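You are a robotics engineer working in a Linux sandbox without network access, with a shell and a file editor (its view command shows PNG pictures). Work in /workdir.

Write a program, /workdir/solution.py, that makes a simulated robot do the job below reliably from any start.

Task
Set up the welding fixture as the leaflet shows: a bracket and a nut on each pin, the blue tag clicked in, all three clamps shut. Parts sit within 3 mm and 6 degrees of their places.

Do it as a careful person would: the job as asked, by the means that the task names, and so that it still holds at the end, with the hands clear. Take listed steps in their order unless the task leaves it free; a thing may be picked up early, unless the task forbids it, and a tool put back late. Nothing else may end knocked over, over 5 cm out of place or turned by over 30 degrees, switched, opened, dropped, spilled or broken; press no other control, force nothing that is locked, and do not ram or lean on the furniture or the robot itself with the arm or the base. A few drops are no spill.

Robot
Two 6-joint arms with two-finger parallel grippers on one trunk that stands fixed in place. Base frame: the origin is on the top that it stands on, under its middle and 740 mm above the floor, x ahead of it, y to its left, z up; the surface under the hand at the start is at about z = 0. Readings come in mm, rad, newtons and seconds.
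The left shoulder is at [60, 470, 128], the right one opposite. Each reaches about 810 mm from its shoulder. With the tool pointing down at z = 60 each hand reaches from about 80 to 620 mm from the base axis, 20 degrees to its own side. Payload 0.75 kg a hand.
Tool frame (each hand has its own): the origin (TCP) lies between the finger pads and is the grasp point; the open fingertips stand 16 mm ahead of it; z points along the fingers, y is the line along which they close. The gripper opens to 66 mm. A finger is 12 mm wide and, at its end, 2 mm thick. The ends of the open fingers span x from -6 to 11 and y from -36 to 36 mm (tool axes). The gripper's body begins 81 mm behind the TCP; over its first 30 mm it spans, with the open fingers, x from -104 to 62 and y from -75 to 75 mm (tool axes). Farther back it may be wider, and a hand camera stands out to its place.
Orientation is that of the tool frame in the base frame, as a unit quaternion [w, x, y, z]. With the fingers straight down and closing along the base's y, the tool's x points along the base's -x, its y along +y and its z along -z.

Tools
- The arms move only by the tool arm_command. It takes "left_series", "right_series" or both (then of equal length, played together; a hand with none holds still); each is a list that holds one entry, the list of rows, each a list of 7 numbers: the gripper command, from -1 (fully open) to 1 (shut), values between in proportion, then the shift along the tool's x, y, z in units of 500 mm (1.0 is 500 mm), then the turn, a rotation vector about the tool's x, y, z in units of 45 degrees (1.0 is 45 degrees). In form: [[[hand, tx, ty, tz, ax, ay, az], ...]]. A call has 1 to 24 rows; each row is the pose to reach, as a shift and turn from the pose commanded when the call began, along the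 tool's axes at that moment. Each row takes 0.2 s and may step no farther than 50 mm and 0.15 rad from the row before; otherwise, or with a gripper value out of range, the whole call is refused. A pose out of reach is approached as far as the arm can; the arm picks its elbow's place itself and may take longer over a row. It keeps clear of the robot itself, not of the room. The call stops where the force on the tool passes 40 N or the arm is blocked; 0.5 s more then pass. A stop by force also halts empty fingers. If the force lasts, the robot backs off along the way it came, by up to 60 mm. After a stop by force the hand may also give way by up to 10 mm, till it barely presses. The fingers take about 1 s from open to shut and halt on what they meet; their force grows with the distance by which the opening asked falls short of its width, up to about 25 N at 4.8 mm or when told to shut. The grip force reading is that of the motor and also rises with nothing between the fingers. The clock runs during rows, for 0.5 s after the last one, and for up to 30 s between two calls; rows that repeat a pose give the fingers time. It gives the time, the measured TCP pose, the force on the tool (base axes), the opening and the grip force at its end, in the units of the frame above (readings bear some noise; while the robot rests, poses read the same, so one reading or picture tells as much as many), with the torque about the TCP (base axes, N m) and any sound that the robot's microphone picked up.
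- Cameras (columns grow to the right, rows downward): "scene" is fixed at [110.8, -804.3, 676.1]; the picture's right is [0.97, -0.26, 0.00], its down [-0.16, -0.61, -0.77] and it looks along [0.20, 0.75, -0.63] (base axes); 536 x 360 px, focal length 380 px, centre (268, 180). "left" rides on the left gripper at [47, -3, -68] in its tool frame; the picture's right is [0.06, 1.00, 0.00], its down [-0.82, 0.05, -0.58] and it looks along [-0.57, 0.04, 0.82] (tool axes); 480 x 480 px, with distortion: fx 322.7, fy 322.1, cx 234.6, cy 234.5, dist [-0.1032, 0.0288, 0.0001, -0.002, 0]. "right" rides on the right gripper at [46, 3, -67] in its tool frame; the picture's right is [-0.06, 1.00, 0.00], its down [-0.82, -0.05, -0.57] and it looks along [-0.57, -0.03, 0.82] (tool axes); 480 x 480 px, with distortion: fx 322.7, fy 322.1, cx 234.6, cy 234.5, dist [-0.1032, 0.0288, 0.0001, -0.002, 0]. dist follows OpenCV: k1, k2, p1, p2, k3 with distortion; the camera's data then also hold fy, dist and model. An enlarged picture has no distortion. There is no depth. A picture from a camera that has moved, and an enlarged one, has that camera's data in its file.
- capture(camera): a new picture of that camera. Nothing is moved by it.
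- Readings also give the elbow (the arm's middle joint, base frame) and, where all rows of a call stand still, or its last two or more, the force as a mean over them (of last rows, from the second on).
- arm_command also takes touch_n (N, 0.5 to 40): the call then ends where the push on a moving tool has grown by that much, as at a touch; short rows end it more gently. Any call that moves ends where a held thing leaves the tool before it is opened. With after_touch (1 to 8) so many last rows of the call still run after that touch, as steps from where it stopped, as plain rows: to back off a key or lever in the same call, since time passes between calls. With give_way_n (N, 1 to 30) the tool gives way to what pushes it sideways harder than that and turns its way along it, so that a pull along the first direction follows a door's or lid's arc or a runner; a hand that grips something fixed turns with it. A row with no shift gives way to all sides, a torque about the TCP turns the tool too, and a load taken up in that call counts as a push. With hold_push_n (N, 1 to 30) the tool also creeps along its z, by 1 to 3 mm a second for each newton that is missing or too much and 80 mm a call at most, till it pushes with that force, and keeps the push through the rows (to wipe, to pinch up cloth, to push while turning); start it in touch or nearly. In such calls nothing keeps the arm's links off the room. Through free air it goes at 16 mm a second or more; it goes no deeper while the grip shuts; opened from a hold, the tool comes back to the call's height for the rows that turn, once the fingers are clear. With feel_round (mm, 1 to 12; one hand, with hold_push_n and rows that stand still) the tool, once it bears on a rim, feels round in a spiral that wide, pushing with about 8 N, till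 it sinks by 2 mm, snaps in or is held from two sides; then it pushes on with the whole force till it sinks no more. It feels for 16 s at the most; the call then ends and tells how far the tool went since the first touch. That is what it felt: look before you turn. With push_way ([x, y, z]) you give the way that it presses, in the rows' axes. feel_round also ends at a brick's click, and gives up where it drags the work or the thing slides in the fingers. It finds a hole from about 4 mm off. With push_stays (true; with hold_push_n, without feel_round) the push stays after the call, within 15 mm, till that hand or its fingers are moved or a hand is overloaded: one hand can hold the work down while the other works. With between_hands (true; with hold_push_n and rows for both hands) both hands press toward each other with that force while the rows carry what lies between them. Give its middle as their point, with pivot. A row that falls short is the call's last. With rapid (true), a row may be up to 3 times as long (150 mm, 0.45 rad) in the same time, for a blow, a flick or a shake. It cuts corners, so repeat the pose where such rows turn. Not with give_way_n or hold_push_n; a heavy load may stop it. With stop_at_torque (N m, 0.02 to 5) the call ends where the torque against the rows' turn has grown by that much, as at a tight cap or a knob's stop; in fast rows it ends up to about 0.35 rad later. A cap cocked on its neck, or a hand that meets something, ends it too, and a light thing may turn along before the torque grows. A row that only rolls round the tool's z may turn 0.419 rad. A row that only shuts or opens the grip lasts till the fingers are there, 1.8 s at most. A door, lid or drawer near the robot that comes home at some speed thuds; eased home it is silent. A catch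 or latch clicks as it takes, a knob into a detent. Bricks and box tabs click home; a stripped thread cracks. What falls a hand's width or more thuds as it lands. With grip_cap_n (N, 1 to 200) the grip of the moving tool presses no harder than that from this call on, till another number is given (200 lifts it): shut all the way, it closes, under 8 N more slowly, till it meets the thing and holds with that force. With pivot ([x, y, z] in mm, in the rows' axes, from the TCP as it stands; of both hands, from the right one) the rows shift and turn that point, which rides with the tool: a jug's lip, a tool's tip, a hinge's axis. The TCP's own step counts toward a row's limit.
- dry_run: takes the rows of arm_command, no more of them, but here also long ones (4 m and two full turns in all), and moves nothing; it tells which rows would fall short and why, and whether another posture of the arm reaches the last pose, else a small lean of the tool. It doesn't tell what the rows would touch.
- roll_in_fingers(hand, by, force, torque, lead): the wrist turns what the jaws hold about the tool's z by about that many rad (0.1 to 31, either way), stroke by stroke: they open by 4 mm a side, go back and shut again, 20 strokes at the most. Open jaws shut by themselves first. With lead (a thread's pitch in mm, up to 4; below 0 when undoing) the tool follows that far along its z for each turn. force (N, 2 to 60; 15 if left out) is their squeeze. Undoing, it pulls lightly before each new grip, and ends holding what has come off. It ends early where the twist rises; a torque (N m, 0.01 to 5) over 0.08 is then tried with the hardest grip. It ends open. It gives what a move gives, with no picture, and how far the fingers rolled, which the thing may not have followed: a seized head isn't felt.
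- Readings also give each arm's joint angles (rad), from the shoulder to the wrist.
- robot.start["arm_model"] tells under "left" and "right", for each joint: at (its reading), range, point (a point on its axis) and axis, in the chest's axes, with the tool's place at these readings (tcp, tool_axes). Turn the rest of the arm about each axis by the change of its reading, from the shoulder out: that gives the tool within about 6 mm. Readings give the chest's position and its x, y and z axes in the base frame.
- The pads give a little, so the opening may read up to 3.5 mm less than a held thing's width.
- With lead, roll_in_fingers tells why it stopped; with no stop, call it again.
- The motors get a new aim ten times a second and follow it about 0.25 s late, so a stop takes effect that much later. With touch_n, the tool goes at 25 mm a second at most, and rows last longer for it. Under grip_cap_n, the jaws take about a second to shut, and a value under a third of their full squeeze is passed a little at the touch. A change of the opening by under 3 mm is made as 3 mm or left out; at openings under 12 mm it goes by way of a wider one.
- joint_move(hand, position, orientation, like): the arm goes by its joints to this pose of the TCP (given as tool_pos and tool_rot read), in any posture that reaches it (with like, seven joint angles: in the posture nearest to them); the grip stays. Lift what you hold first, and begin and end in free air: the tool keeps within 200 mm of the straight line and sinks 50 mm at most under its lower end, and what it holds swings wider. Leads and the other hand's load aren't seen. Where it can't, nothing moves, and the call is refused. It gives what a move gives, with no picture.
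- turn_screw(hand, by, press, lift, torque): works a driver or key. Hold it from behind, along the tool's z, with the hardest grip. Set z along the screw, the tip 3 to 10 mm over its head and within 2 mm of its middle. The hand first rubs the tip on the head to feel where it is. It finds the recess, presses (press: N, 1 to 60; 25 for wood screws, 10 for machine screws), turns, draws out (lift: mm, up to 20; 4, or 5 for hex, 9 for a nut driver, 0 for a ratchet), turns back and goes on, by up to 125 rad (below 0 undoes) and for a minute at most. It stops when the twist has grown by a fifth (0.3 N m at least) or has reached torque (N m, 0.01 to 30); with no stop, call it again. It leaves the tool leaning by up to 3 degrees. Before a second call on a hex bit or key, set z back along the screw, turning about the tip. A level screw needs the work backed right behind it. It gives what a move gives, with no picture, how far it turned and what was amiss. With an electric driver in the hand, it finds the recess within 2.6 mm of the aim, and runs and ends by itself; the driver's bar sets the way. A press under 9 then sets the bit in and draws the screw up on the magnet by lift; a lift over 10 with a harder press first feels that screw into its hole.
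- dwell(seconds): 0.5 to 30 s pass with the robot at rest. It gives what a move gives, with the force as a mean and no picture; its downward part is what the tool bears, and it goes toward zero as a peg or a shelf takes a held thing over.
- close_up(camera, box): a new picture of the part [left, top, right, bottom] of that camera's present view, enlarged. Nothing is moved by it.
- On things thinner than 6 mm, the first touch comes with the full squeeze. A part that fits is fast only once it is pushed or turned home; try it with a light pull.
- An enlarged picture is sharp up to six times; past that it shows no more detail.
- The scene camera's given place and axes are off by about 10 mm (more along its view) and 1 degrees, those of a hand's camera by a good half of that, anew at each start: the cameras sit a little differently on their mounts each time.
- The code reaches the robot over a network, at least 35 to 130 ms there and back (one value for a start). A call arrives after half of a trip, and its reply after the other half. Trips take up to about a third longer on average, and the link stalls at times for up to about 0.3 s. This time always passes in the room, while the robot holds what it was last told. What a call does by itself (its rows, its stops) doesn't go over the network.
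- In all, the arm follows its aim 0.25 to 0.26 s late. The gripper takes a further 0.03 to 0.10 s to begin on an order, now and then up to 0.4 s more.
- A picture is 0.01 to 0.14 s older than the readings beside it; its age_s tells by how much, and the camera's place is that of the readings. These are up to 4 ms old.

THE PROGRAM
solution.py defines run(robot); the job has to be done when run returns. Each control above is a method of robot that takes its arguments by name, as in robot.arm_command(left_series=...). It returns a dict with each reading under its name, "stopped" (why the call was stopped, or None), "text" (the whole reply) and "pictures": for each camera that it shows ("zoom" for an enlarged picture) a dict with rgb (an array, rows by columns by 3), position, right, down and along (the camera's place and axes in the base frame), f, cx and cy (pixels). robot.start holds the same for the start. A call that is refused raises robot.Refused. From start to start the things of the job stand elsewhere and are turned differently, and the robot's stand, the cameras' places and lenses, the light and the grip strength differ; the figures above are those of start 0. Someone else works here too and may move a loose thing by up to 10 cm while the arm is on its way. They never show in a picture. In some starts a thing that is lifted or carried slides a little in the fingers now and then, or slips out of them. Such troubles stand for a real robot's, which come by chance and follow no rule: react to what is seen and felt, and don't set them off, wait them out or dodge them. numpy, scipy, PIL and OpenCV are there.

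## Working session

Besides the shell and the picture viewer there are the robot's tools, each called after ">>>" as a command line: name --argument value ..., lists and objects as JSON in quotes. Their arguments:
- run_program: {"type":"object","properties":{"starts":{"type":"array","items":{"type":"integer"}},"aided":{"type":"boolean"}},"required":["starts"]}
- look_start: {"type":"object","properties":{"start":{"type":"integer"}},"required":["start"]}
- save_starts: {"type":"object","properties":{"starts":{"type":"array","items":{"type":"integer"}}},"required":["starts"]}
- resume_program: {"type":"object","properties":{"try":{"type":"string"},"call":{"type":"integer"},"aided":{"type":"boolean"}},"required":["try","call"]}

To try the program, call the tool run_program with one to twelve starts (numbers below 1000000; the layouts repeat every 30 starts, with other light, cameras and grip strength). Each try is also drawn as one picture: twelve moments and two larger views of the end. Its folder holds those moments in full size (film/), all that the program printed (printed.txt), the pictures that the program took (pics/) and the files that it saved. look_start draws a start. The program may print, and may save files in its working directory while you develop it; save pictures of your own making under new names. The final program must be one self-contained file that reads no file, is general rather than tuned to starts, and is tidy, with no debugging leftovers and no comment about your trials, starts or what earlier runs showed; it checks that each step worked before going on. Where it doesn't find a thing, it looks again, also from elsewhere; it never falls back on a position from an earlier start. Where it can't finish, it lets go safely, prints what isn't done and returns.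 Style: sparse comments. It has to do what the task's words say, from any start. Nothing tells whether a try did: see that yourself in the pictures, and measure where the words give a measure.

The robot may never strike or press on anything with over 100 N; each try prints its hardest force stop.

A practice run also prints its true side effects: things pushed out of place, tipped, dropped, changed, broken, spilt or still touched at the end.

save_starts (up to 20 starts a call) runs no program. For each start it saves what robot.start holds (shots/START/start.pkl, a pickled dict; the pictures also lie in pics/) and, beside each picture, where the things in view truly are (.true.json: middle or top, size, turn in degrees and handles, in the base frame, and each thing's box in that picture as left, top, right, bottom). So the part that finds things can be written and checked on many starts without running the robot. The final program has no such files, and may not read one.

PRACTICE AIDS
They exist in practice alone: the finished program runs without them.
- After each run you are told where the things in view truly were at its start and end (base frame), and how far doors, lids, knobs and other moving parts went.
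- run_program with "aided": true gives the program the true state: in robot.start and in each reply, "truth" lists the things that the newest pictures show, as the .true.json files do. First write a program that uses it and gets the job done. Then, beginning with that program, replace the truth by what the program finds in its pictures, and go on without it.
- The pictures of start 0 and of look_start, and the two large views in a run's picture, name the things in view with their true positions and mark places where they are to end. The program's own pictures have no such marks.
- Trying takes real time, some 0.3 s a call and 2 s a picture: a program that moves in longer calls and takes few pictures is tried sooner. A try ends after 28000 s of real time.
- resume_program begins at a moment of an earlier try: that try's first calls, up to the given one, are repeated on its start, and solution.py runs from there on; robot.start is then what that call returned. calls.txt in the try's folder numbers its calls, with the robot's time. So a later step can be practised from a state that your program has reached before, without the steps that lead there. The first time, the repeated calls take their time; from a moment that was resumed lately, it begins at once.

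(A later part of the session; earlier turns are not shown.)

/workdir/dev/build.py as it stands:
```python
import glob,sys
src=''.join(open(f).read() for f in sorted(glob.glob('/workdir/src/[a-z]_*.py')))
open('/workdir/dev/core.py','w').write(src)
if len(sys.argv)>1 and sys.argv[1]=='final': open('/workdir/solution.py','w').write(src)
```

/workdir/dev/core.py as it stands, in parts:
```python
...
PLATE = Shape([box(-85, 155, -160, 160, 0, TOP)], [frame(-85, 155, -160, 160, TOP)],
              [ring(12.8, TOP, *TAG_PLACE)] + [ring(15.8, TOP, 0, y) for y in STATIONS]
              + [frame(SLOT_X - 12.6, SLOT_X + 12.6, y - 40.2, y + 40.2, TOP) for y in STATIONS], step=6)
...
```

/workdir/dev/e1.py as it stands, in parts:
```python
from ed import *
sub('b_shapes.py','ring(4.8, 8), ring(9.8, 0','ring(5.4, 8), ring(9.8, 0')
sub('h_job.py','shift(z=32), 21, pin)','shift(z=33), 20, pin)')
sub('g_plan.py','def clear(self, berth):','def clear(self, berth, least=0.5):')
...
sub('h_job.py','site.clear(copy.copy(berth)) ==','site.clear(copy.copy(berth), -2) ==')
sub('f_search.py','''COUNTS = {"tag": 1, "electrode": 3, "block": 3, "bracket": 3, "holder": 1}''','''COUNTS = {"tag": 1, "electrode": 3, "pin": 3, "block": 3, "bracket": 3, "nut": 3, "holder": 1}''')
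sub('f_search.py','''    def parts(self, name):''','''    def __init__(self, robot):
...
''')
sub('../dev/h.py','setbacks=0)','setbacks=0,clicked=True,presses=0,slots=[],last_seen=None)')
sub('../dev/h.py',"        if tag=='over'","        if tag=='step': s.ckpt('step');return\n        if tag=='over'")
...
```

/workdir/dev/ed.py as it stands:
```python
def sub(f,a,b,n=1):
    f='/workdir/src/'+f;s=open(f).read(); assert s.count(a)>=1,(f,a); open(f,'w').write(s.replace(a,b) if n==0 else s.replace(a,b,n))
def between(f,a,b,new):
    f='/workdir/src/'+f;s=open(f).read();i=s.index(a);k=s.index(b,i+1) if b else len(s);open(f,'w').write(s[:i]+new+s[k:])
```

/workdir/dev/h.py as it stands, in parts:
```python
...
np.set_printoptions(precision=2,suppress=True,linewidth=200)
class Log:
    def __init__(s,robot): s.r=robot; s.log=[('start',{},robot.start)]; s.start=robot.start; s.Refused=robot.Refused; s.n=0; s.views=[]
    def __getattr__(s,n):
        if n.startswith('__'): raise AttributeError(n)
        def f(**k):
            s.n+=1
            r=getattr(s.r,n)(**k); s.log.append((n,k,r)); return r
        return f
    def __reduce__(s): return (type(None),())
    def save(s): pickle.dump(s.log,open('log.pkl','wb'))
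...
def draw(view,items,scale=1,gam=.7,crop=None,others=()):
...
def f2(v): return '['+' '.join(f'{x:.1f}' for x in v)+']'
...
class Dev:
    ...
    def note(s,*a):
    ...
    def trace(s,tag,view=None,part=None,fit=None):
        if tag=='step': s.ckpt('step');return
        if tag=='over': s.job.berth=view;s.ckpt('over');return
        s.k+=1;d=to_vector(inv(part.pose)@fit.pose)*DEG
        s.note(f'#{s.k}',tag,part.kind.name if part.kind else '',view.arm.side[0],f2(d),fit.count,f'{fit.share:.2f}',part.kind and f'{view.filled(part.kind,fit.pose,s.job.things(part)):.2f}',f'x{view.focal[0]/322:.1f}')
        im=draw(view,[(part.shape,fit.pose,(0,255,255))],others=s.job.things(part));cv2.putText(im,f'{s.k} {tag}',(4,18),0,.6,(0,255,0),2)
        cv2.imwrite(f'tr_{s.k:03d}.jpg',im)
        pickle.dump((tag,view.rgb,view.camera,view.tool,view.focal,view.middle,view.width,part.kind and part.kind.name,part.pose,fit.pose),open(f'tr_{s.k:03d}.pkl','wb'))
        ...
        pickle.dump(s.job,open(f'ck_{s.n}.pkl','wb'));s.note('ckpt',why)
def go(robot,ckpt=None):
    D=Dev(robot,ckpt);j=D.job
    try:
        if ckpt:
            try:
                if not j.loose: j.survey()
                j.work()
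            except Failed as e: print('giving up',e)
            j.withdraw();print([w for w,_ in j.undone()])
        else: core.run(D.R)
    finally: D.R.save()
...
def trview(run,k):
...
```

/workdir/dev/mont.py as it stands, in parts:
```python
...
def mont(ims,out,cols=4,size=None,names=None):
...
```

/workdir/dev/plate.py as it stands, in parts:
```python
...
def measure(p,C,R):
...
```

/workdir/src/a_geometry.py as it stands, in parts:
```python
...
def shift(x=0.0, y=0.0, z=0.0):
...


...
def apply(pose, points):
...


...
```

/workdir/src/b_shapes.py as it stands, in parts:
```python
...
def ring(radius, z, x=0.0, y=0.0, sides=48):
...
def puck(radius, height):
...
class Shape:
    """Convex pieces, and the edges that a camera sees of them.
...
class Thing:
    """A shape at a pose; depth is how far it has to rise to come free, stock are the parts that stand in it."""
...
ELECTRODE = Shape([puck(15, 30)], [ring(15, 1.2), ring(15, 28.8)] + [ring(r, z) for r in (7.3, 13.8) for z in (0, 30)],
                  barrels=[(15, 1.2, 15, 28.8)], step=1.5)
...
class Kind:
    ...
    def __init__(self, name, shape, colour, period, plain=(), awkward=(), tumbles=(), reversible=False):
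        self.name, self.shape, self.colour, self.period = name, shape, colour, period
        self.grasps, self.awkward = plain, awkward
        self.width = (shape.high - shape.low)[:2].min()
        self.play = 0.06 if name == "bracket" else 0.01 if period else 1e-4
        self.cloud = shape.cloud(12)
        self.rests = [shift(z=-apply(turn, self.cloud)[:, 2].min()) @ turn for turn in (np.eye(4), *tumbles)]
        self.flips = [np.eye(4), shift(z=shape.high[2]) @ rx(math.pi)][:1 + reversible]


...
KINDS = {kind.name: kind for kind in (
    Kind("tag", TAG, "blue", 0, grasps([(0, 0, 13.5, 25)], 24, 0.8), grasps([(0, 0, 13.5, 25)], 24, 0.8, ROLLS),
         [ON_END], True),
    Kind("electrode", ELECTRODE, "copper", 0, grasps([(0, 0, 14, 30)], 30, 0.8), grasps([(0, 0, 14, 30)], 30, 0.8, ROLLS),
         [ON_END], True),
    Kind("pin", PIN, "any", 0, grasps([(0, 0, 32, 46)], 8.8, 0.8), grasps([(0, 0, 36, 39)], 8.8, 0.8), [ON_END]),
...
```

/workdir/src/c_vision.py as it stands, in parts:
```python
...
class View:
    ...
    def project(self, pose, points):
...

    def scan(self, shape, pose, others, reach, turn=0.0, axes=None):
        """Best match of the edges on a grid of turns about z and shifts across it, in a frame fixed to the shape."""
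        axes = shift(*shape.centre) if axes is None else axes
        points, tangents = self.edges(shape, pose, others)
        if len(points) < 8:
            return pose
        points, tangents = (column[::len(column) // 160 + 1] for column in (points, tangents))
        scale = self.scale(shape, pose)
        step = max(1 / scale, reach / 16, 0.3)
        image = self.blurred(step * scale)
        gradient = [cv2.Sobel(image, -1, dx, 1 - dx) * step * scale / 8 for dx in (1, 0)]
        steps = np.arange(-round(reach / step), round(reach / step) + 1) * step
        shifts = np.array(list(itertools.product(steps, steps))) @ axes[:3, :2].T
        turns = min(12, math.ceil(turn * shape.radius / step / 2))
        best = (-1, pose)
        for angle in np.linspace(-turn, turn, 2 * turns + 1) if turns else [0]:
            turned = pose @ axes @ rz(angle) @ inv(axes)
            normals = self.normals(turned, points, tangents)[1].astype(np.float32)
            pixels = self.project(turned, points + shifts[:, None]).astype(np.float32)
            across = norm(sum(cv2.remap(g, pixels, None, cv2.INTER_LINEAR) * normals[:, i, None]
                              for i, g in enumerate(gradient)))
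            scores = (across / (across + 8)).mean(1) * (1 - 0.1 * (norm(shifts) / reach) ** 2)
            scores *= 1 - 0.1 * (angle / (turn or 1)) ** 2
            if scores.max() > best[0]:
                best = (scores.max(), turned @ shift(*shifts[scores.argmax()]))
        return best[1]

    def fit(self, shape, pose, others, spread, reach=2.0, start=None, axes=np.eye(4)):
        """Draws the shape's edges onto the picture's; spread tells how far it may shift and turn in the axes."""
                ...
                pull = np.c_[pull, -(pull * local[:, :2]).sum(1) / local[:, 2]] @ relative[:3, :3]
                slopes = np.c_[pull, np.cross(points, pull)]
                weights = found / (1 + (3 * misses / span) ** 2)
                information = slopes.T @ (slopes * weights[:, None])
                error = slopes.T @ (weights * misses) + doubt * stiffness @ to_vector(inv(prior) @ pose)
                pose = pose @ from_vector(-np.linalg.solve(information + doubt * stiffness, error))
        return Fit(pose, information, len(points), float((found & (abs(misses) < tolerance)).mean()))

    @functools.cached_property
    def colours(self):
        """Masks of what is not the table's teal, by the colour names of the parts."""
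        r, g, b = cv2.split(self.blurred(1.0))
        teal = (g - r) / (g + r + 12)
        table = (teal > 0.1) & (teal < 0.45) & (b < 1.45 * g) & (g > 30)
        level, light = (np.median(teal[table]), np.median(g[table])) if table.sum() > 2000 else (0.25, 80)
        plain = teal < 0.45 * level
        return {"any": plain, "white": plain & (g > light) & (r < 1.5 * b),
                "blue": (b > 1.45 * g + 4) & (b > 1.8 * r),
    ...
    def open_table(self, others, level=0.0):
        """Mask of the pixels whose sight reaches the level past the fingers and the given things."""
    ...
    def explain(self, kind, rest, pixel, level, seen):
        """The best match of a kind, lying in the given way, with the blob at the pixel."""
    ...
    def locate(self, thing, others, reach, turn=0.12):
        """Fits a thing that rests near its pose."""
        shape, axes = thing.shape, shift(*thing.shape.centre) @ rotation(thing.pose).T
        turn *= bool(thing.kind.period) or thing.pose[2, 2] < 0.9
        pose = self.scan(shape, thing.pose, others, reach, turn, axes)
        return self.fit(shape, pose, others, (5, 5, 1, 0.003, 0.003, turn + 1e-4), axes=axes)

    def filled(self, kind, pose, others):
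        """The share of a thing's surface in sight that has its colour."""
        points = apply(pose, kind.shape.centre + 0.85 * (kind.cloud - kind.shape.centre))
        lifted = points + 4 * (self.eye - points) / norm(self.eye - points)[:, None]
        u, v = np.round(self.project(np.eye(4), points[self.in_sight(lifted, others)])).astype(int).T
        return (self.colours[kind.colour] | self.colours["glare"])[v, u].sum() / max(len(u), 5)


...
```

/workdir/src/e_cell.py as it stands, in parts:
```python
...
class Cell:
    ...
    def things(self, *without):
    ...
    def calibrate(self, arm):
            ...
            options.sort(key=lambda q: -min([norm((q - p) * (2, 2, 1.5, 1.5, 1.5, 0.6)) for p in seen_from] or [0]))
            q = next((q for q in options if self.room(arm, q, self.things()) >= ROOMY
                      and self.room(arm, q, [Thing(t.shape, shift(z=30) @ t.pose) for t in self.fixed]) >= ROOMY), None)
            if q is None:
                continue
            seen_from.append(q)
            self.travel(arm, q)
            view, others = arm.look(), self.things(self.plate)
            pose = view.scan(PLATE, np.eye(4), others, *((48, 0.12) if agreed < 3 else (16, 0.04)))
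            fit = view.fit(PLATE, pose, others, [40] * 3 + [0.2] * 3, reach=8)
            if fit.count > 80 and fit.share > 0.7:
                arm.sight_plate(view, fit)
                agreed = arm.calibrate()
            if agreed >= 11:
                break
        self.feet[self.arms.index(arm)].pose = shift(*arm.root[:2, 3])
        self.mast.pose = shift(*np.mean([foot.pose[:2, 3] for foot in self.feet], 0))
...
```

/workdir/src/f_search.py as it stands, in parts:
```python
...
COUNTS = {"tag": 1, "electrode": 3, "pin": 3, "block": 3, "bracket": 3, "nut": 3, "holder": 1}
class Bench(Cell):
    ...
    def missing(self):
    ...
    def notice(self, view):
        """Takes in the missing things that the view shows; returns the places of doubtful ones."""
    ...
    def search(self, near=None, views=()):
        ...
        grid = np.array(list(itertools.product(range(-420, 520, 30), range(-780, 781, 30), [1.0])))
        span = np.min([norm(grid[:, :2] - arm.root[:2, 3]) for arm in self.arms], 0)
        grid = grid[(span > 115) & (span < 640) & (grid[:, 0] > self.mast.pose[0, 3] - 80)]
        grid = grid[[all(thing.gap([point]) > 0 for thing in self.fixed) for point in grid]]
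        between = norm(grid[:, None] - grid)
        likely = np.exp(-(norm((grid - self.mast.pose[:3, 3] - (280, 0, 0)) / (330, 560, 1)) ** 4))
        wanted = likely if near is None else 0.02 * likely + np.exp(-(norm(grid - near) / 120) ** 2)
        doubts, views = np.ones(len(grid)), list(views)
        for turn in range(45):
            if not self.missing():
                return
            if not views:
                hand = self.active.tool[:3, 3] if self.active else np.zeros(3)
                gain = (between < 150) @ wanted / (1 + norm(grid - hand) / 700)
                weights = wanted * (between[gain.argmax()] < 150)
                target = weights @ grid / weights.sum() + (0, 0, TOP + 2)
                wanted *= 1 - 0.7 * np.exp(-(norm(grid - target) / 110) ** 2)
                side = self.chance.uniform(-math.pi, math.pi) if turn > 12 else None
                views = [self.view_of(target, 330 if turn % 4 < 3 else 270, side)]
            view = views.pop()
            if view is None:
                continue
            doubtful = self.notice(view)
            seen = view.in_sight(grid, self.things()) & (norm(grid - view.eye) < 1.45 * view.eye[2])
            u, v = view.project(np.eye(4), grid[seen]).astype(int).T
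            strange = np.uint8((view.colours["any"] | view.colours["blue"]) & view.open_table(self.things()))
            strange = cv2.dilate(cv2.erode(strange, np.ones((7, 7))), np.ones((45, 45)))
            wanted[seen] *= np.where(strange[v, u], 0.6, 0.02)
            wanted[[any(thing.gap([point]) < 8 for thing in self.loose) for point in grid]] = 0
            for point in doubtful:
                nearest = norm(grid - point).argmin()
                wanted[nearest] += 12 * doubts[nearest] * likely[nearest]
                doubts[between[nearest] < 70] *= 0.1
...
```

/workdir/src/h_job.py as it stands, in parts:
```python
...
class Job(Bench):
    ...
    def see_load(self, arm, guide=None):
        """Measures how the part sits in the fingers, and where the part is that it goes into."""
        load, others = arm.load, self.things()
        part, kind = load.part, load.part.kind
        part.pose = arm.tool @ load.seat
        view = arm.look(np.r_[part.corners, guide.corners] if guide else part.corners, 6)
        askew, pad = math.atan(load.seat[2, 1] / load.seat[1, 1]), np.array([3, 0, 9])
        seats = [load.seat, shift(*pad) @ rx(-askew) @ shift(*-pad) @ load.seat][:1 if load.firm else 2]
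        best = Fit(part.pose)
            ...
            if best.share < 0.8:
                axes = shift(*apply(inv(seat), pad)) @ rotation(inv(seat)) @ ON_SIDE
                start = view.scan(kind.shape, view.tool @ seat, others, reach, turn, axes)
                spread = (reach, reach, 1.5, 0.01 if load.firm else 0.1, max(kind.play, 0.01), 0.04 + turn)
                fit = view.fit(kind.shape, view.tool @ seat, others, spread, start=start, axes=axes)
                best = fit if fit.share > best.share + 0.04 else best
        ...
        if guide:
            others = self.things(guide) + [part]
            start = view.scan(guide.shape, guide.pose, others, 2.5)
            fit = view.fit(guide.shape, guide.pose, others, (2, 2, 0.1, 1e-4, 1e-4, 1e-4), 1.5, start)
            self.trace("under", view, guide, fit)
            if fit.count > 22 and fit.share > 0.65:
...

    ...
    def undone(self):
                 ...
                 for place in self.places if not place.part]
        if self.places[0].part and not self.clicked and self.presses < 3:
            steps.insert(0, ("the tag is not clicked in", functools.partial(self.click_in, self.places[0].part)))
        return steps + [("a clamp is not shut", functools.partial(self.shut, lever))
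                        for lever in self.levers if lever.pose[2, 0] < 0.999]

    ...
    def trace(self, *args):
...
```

```bash
cd /workdir/dev; cat > /tmp/e.py <<'EOF'
from ed import *
sub('h_job.py','max(kind.play, 0.01)','kind.play')
sub('b_shapes.py','0.06 if name == "bracket" else 0.01 if period else 1e-4','0.06 if name == "bracket" else 0.01')
sub('f_search.py','''        for turn in range(45):
''','''        for turn in range(45 if near is None else 16):
''')
sub('f_search.py','''            doubtful = self.notice(view)
''','''            doubtful = self.notice(view)
            self.trace("search", view)
''')
sub('../dev/h.py','''        s.k+=1;d=to_vector''','''        if tag=='search':
            s.k+=1;s.note(f'#{s.k}',tag,view.arm.side[0],[k.name for k in s.job.missing()])
            im=draw(view,[(t.shape,t.pose,(0,255,255)) for t in s.job.loose]);cv2.putText(im,f'{s.k} {tag}',(4,18),0,.6,(0,255,0),2)
            cv2.imwrite(f'tr_{s.k:03d}.jpg',im)
            pickle.dump((tag,view.rgb,view.camera,view.tool,view.focal,view.middle,view.width,None,None,None),open(f'tr_{s.k:03d}.pkl','wb'));return
        s.k+=1;d=to_vector''')
sub('../dev/h.py','''def go(robot,ckpt=None):
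''','''def skipping():
    rec=Job.recover
    def recover(j,trouble):
        rec(j,trouble)
        if (j.setbacks>2 or 'not found' in str(trouble)) and j.errand and not any(a.load for a in j.arms):
            part,place=j.errand;core.print('trouble: SKIP',part.kind.name);j.errand=None;j.setbacks=0
            if part in j.loose: j.loose.remove(part);j.fixed.insert(3,part)
            for o in j.loose: o.stock=[p for p in o.stock if p is not part]
            COUNTS[part.kind.name]-=1
            j.places=[p for p in j.places if p is not place and p.on is not place and not (p.on and p.on.on is place)]
    Job.recover=recover
def go(robot,ckpt=None):
''')
sub('../dev/h.py','''s.log.append((n,k,r)); return r''','''s.log.append((n,k,{**r,'pictures':{}} if s.n>s.keep else r)); return r''')
sub('../dev/h.py','''class Log:
''','''class Log:
    keep=0
''')
sub('h_job.py','''        if self.places[0].part and not self.clicked and self.presses < 3:
            steps.insert(0, ("the tag is not clicked in", functools.partial(self.click_in, self.places[0].part)))
''','''        tag = self.places[0].part
        if tag and tag.kind.name == "tag" and not self.clicked and self.presses < 3:
            steps.insert(0, ("the tag is not clicked in", functools.partial(self.click_in, tag)))
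''')
EOF
PYTHONPATH=. python3 /tmp/e.py; python3 build.py; cat > r4.py <<'EOF'
from h import *
for s,ks in ((0,(7,8,12,13,17,18,19,22,23)),(1,(13,14,18,19,23,24)),(2,(6,8,12))):
    for k in ks:
        v,kind,p0,p1=trview(f'039_start{s}',k)
        t=Thing(ELECTRODE,p0,KINDS[kind]);f=v.locate(t,[],10)
        print(s,k,f2((f.pose-p0)[:3,3]),round(p1[2,3],1),round(f.pose[2,3],1),f.count,round(f.share,2),round(v.filled(t.kind,f.pose,[]),2))
ims=[]
for k in (25,26,27):
    v,kind,p0,p1=trview(f'039_start1',k)
    K=KINDS[kind]
    for rest in K.rests:
        sc,_,pose=v.explain(K,rest,v.project(p0,K.shape.centre),0,v.open_table([]))
        f=v.locate(Thing(K.shape,pose,K),[],8,0.3)
        print(k,round(sc,2),f.count,round(f.share,2),f2(apply(f.pose,K.shape.centre)));ims.append(draw(v,[(K.shape,f.pose,(0,255,255))]))
mont(ims,'/workdir/v/a.png',6,260)
EOF
OMP_NUM_THREADS=1 python3 r4.py
```

```text
0 7 [0.1 -0.1 0.8] 0.1 0.7 216 0.9 0.83
0 8 [0.0 -0.1 1.0] 0.5 1.1 217 0.9 0.82
0 12 [0.3 0.0 1.0] 0.1 0.9 218 0.87 0.73
0 13 [-0.1 -0.2 1.2] 0.4 1.3 218 0.9 0.75
0 17 [-0.0 -1.0 1.2] 0.2 1.1 214 0.8 1.0
0 18 [-0.8 1.0 1.3] 0.2 1.2 219 0.89 0.82
0 19 [-0.0 0.1 1.3] -0.1 1.5 152 1.0 0.42
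0 22 [-0.5 -0.4 -1.2] -0.1 -1.2 213 0.26 0.94
0 23 [-0.7 0.9 0.7] -0.1 0.6 214 0.63 0.96
1 13 [-0.7 2.4 -0.6] -0.4 -0.6 217 0.93 0.76
1 14 [-0.0 0.4 -0.6] -1.0 -1.1 216 0.9 0.75
1 18 [-2.9 2.5 0.9] 0.1 0.9 217 0.61 0.75
1 19 [-0.3 -0.4 1.8] 0.4 1.9 216 0.82 0.75
1 23 [1.4 3.7 -1.3] 0.1 -1.4 210 0.3 0.98
1 24 [-0.5 0.8 0.7] 0.3 0.8 213 0.99 0.84
2 6 [2.5 2.4 -1.1] -0.1 -1.2 212 0.4 0.99
2 8 [3.0 1.4 -1.2] -0.1 -1.3 213 0.32 0.98
2 12 [-0.9 -0.5 1.8] 0.0 1.8 152 0.97 0.98
25 0.88 217 0.29 [-54.3 -399.8 14.9]
25 0.9 220 0.8 [-54.9 -399.1 15.2]
26 0.87 215 0.34 [-55.0 -399.5 15.2]
26 0.91 222 0.9 [-54.7 -399.2 15.2]
27 0.86 215 0.33 [-54.9 -399.5 15.0]
27 0.92 222 0.88 [-55.0 -399.2 15.3]
```

```bash
cd /workdir/dev; cat > r4.py <<'EOF'
from h import *
ims=[]
for s,k in ((0,22),(1,23),(2,6),(2,12)):
        v,kind,p0,p1=trview(f'039_start{s}',k)
        p=v.scan(ELECTRODE,p0,[],10)
        t=Thing(ELECTRODE,p0,KINDS[kind]);f=v.locate(t,[],10)
        c=v.project(p1,(0,0,30))
        ims+=[draw(v,[(ELECTRODE,q,(0,255,0))],2,crop=(c,150)) for q in (p,f.pose)]
mont(ims,'/workdir/v/a.png',4,400)
EOF
OMP_NUM_THREADS=1 python3 r4.py
```

```text
(no output)
```

View /workdir/v/a.png

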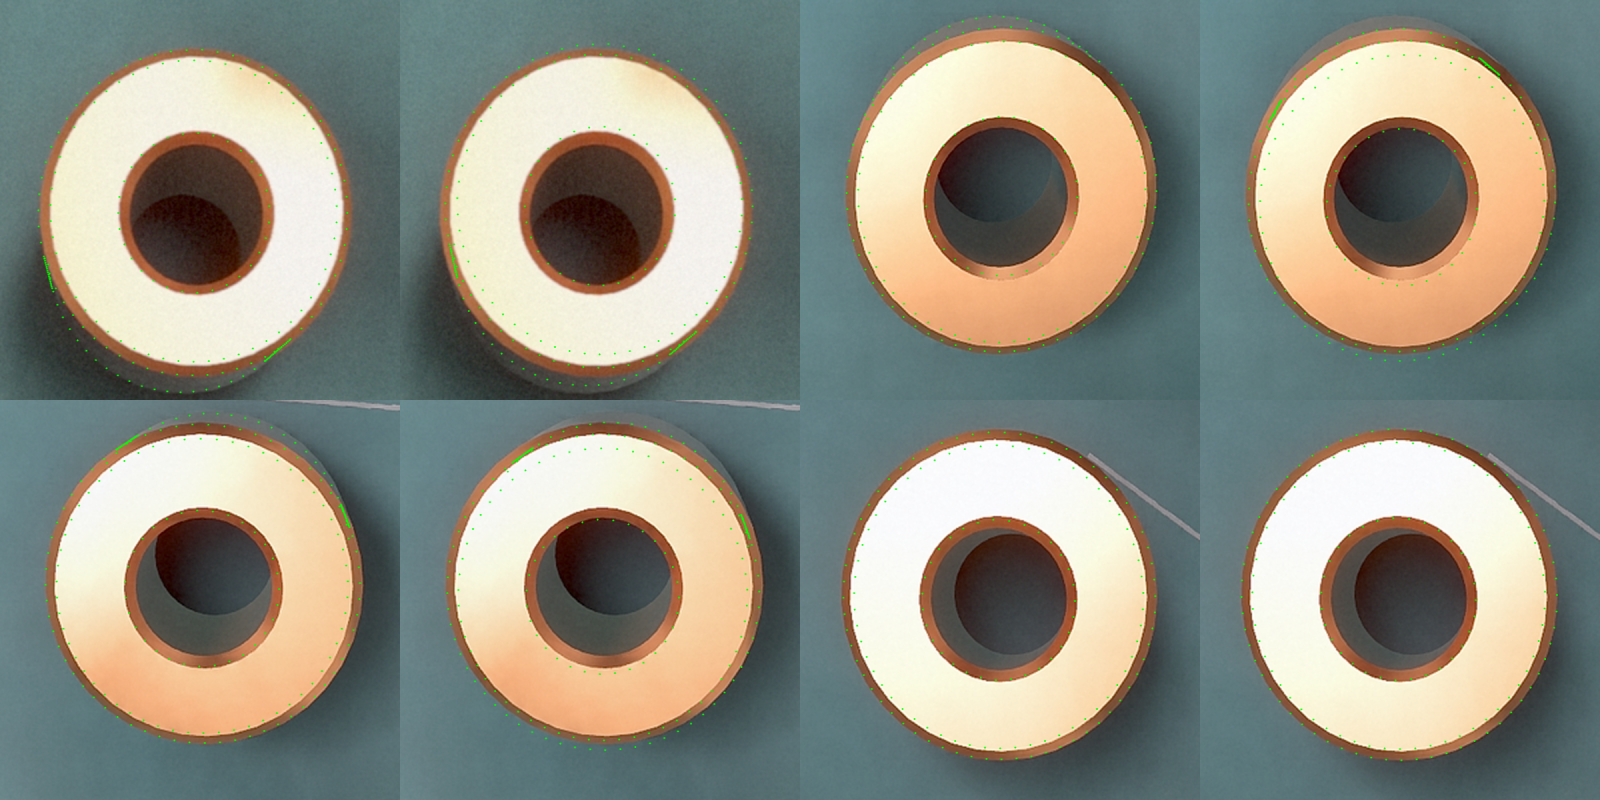

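```bash
cd /workdir/dev; cat > /tmp/e.py <<'EOF'
from ed import *
sub('c_vision.py','''    @functools.cached_property
    def colours''','''    def measure(self, shape, pose, others, spread, reach, turn=0.0, axes=np.eye(4)):
        """Scans, then fits; from near and from farther, since a strong edge may draw a faint one off."""
        start = self.scan(shape, pose, others, reach, turn, axes)
        return max((self.fit(shape, pose, others, spread, span, start, axes) for span in (0.7, 2)), key=lambda fit: fit.share)

    @functools.cached_property
    def colours''')
between('c_vision.py','        pose = self.scan(shape, thing.pose','    def filled','''        return self.measure(shape, thing.pose, others, (5, 5, 1, 0.003, 0.003, turn + 1e-4), reach, turn, axes)

''')
sub('c_vision.py','''reach, turn=0.0, axes=None):''','''reach, turn=0.0, axes=np.eye(4)):''')
sub('c_vision.py','''        axes = shift(*shape.centre) if axes is None else axes
''','')
sub('e_cell.py','''*((48, 0.12) if agreed < 3 else (16, 0.04)))''','''*((48, 0.12) if agreed < 3 else (16, 0.04)), shift(*PLATE.centre))''')
sub('h_job.py','''                start = view.scan(kind.shape, view.tool @ seat, others, reach, turn, axes)
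''','')
sub('h_job.py','''view.fit(kind.shape, view.tool @ seat, others, spread, start=start, axes=axes)''','''view.measure(kind.shape, view.tool @ seat, others, spread, reach, turn, axes)''')
between('h_job.py','''            others = self.things(guide) + [part]''','''            self.trace("under"''','''            fit = view.measure(guide.shape, guide.pose, self.things(guide) + [part], (2, 2, 0.1, 1e-4, 1e-4, 1e-4), 2.5)
''')
EOF
PYTHONPATH=. python3 /tmp/e.py; python3 build.py; cat > r4.py <<'EOF'
from h import *
for R,c,r in ((15,1.2,7.3),(15,1,7.3),(15,1,7.2),(15,1,7.4),(15,.8,7.2)):
  sh=Shape([puck(15, 30)], [ring(R, c), ring(R, 30-c)] + [ring(x, z) for x in (r, R-c) for z in (0, 30)],barrels=[(R, c, R, 30-c)], step=1.5)
  o=[]
  for s,ks in ((0,(7,8,12,13,17,18,19,22,23)),(1,(13,14,18,19,23,24)),(2,(6,8,12))):
    for k in ks:
        v,kind,p0,p1=trview(f'039_start{s}',k);p0[2,3]=0
        t=Thing(sh,p0,KINDS[kind]);f=v.locate(t,[],10)
        o.append((f.pose[2,3],f.share))
  o=np.array(o);print(R,c,r,f2(o[:,0]),o[:,1].mean().round(3),o[:,1].min().round(2))
EOF
OMP_NUM_THREADS=1 python3 r4.py
```

```text
15 1.2 7.3 [0.7 1.1 0.9 1.3 1.2 1.2 1.5 1.2 1.2 -0.6 -1.0 1.0 1.9 0.7 0.8 1.4 1.5 1.8] 0.885 0.62
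15 1 7.3 [0.3 0.7 0.6 0.9 0.9 0.8 0.9 0.9 0.8 -1.2 -1.3 1.4 1.7 0.2 0.2 1.0 1.1 1.3] 0.948 0.79
15 1 7.2 [0.3 0.7 0.6 0.9 0.8 0.8 0.9 0.9 0.8 -1.2 -1.2 1.3 1.6 0.1 0.2 0.9 1.1 1.3] 0.828 0.74
15 1 7.4 [0.3 0.7 0.6 0.9 0.8 0.8 0.9 0.9 0.8 -1.3 -1.4 1.4 1.7 0.1 0.2 1.0 1.1 1.3] 0.961 0.86
15 0.8 7.2 [-0.3 0.1 0.1 0.5 0.1 0.2 0.3 0.2 0.1 -1.3 -1.3 0.5 1.0 -0.4 -0.1 0.3 0.5 0.4] 0.79 0.66
```

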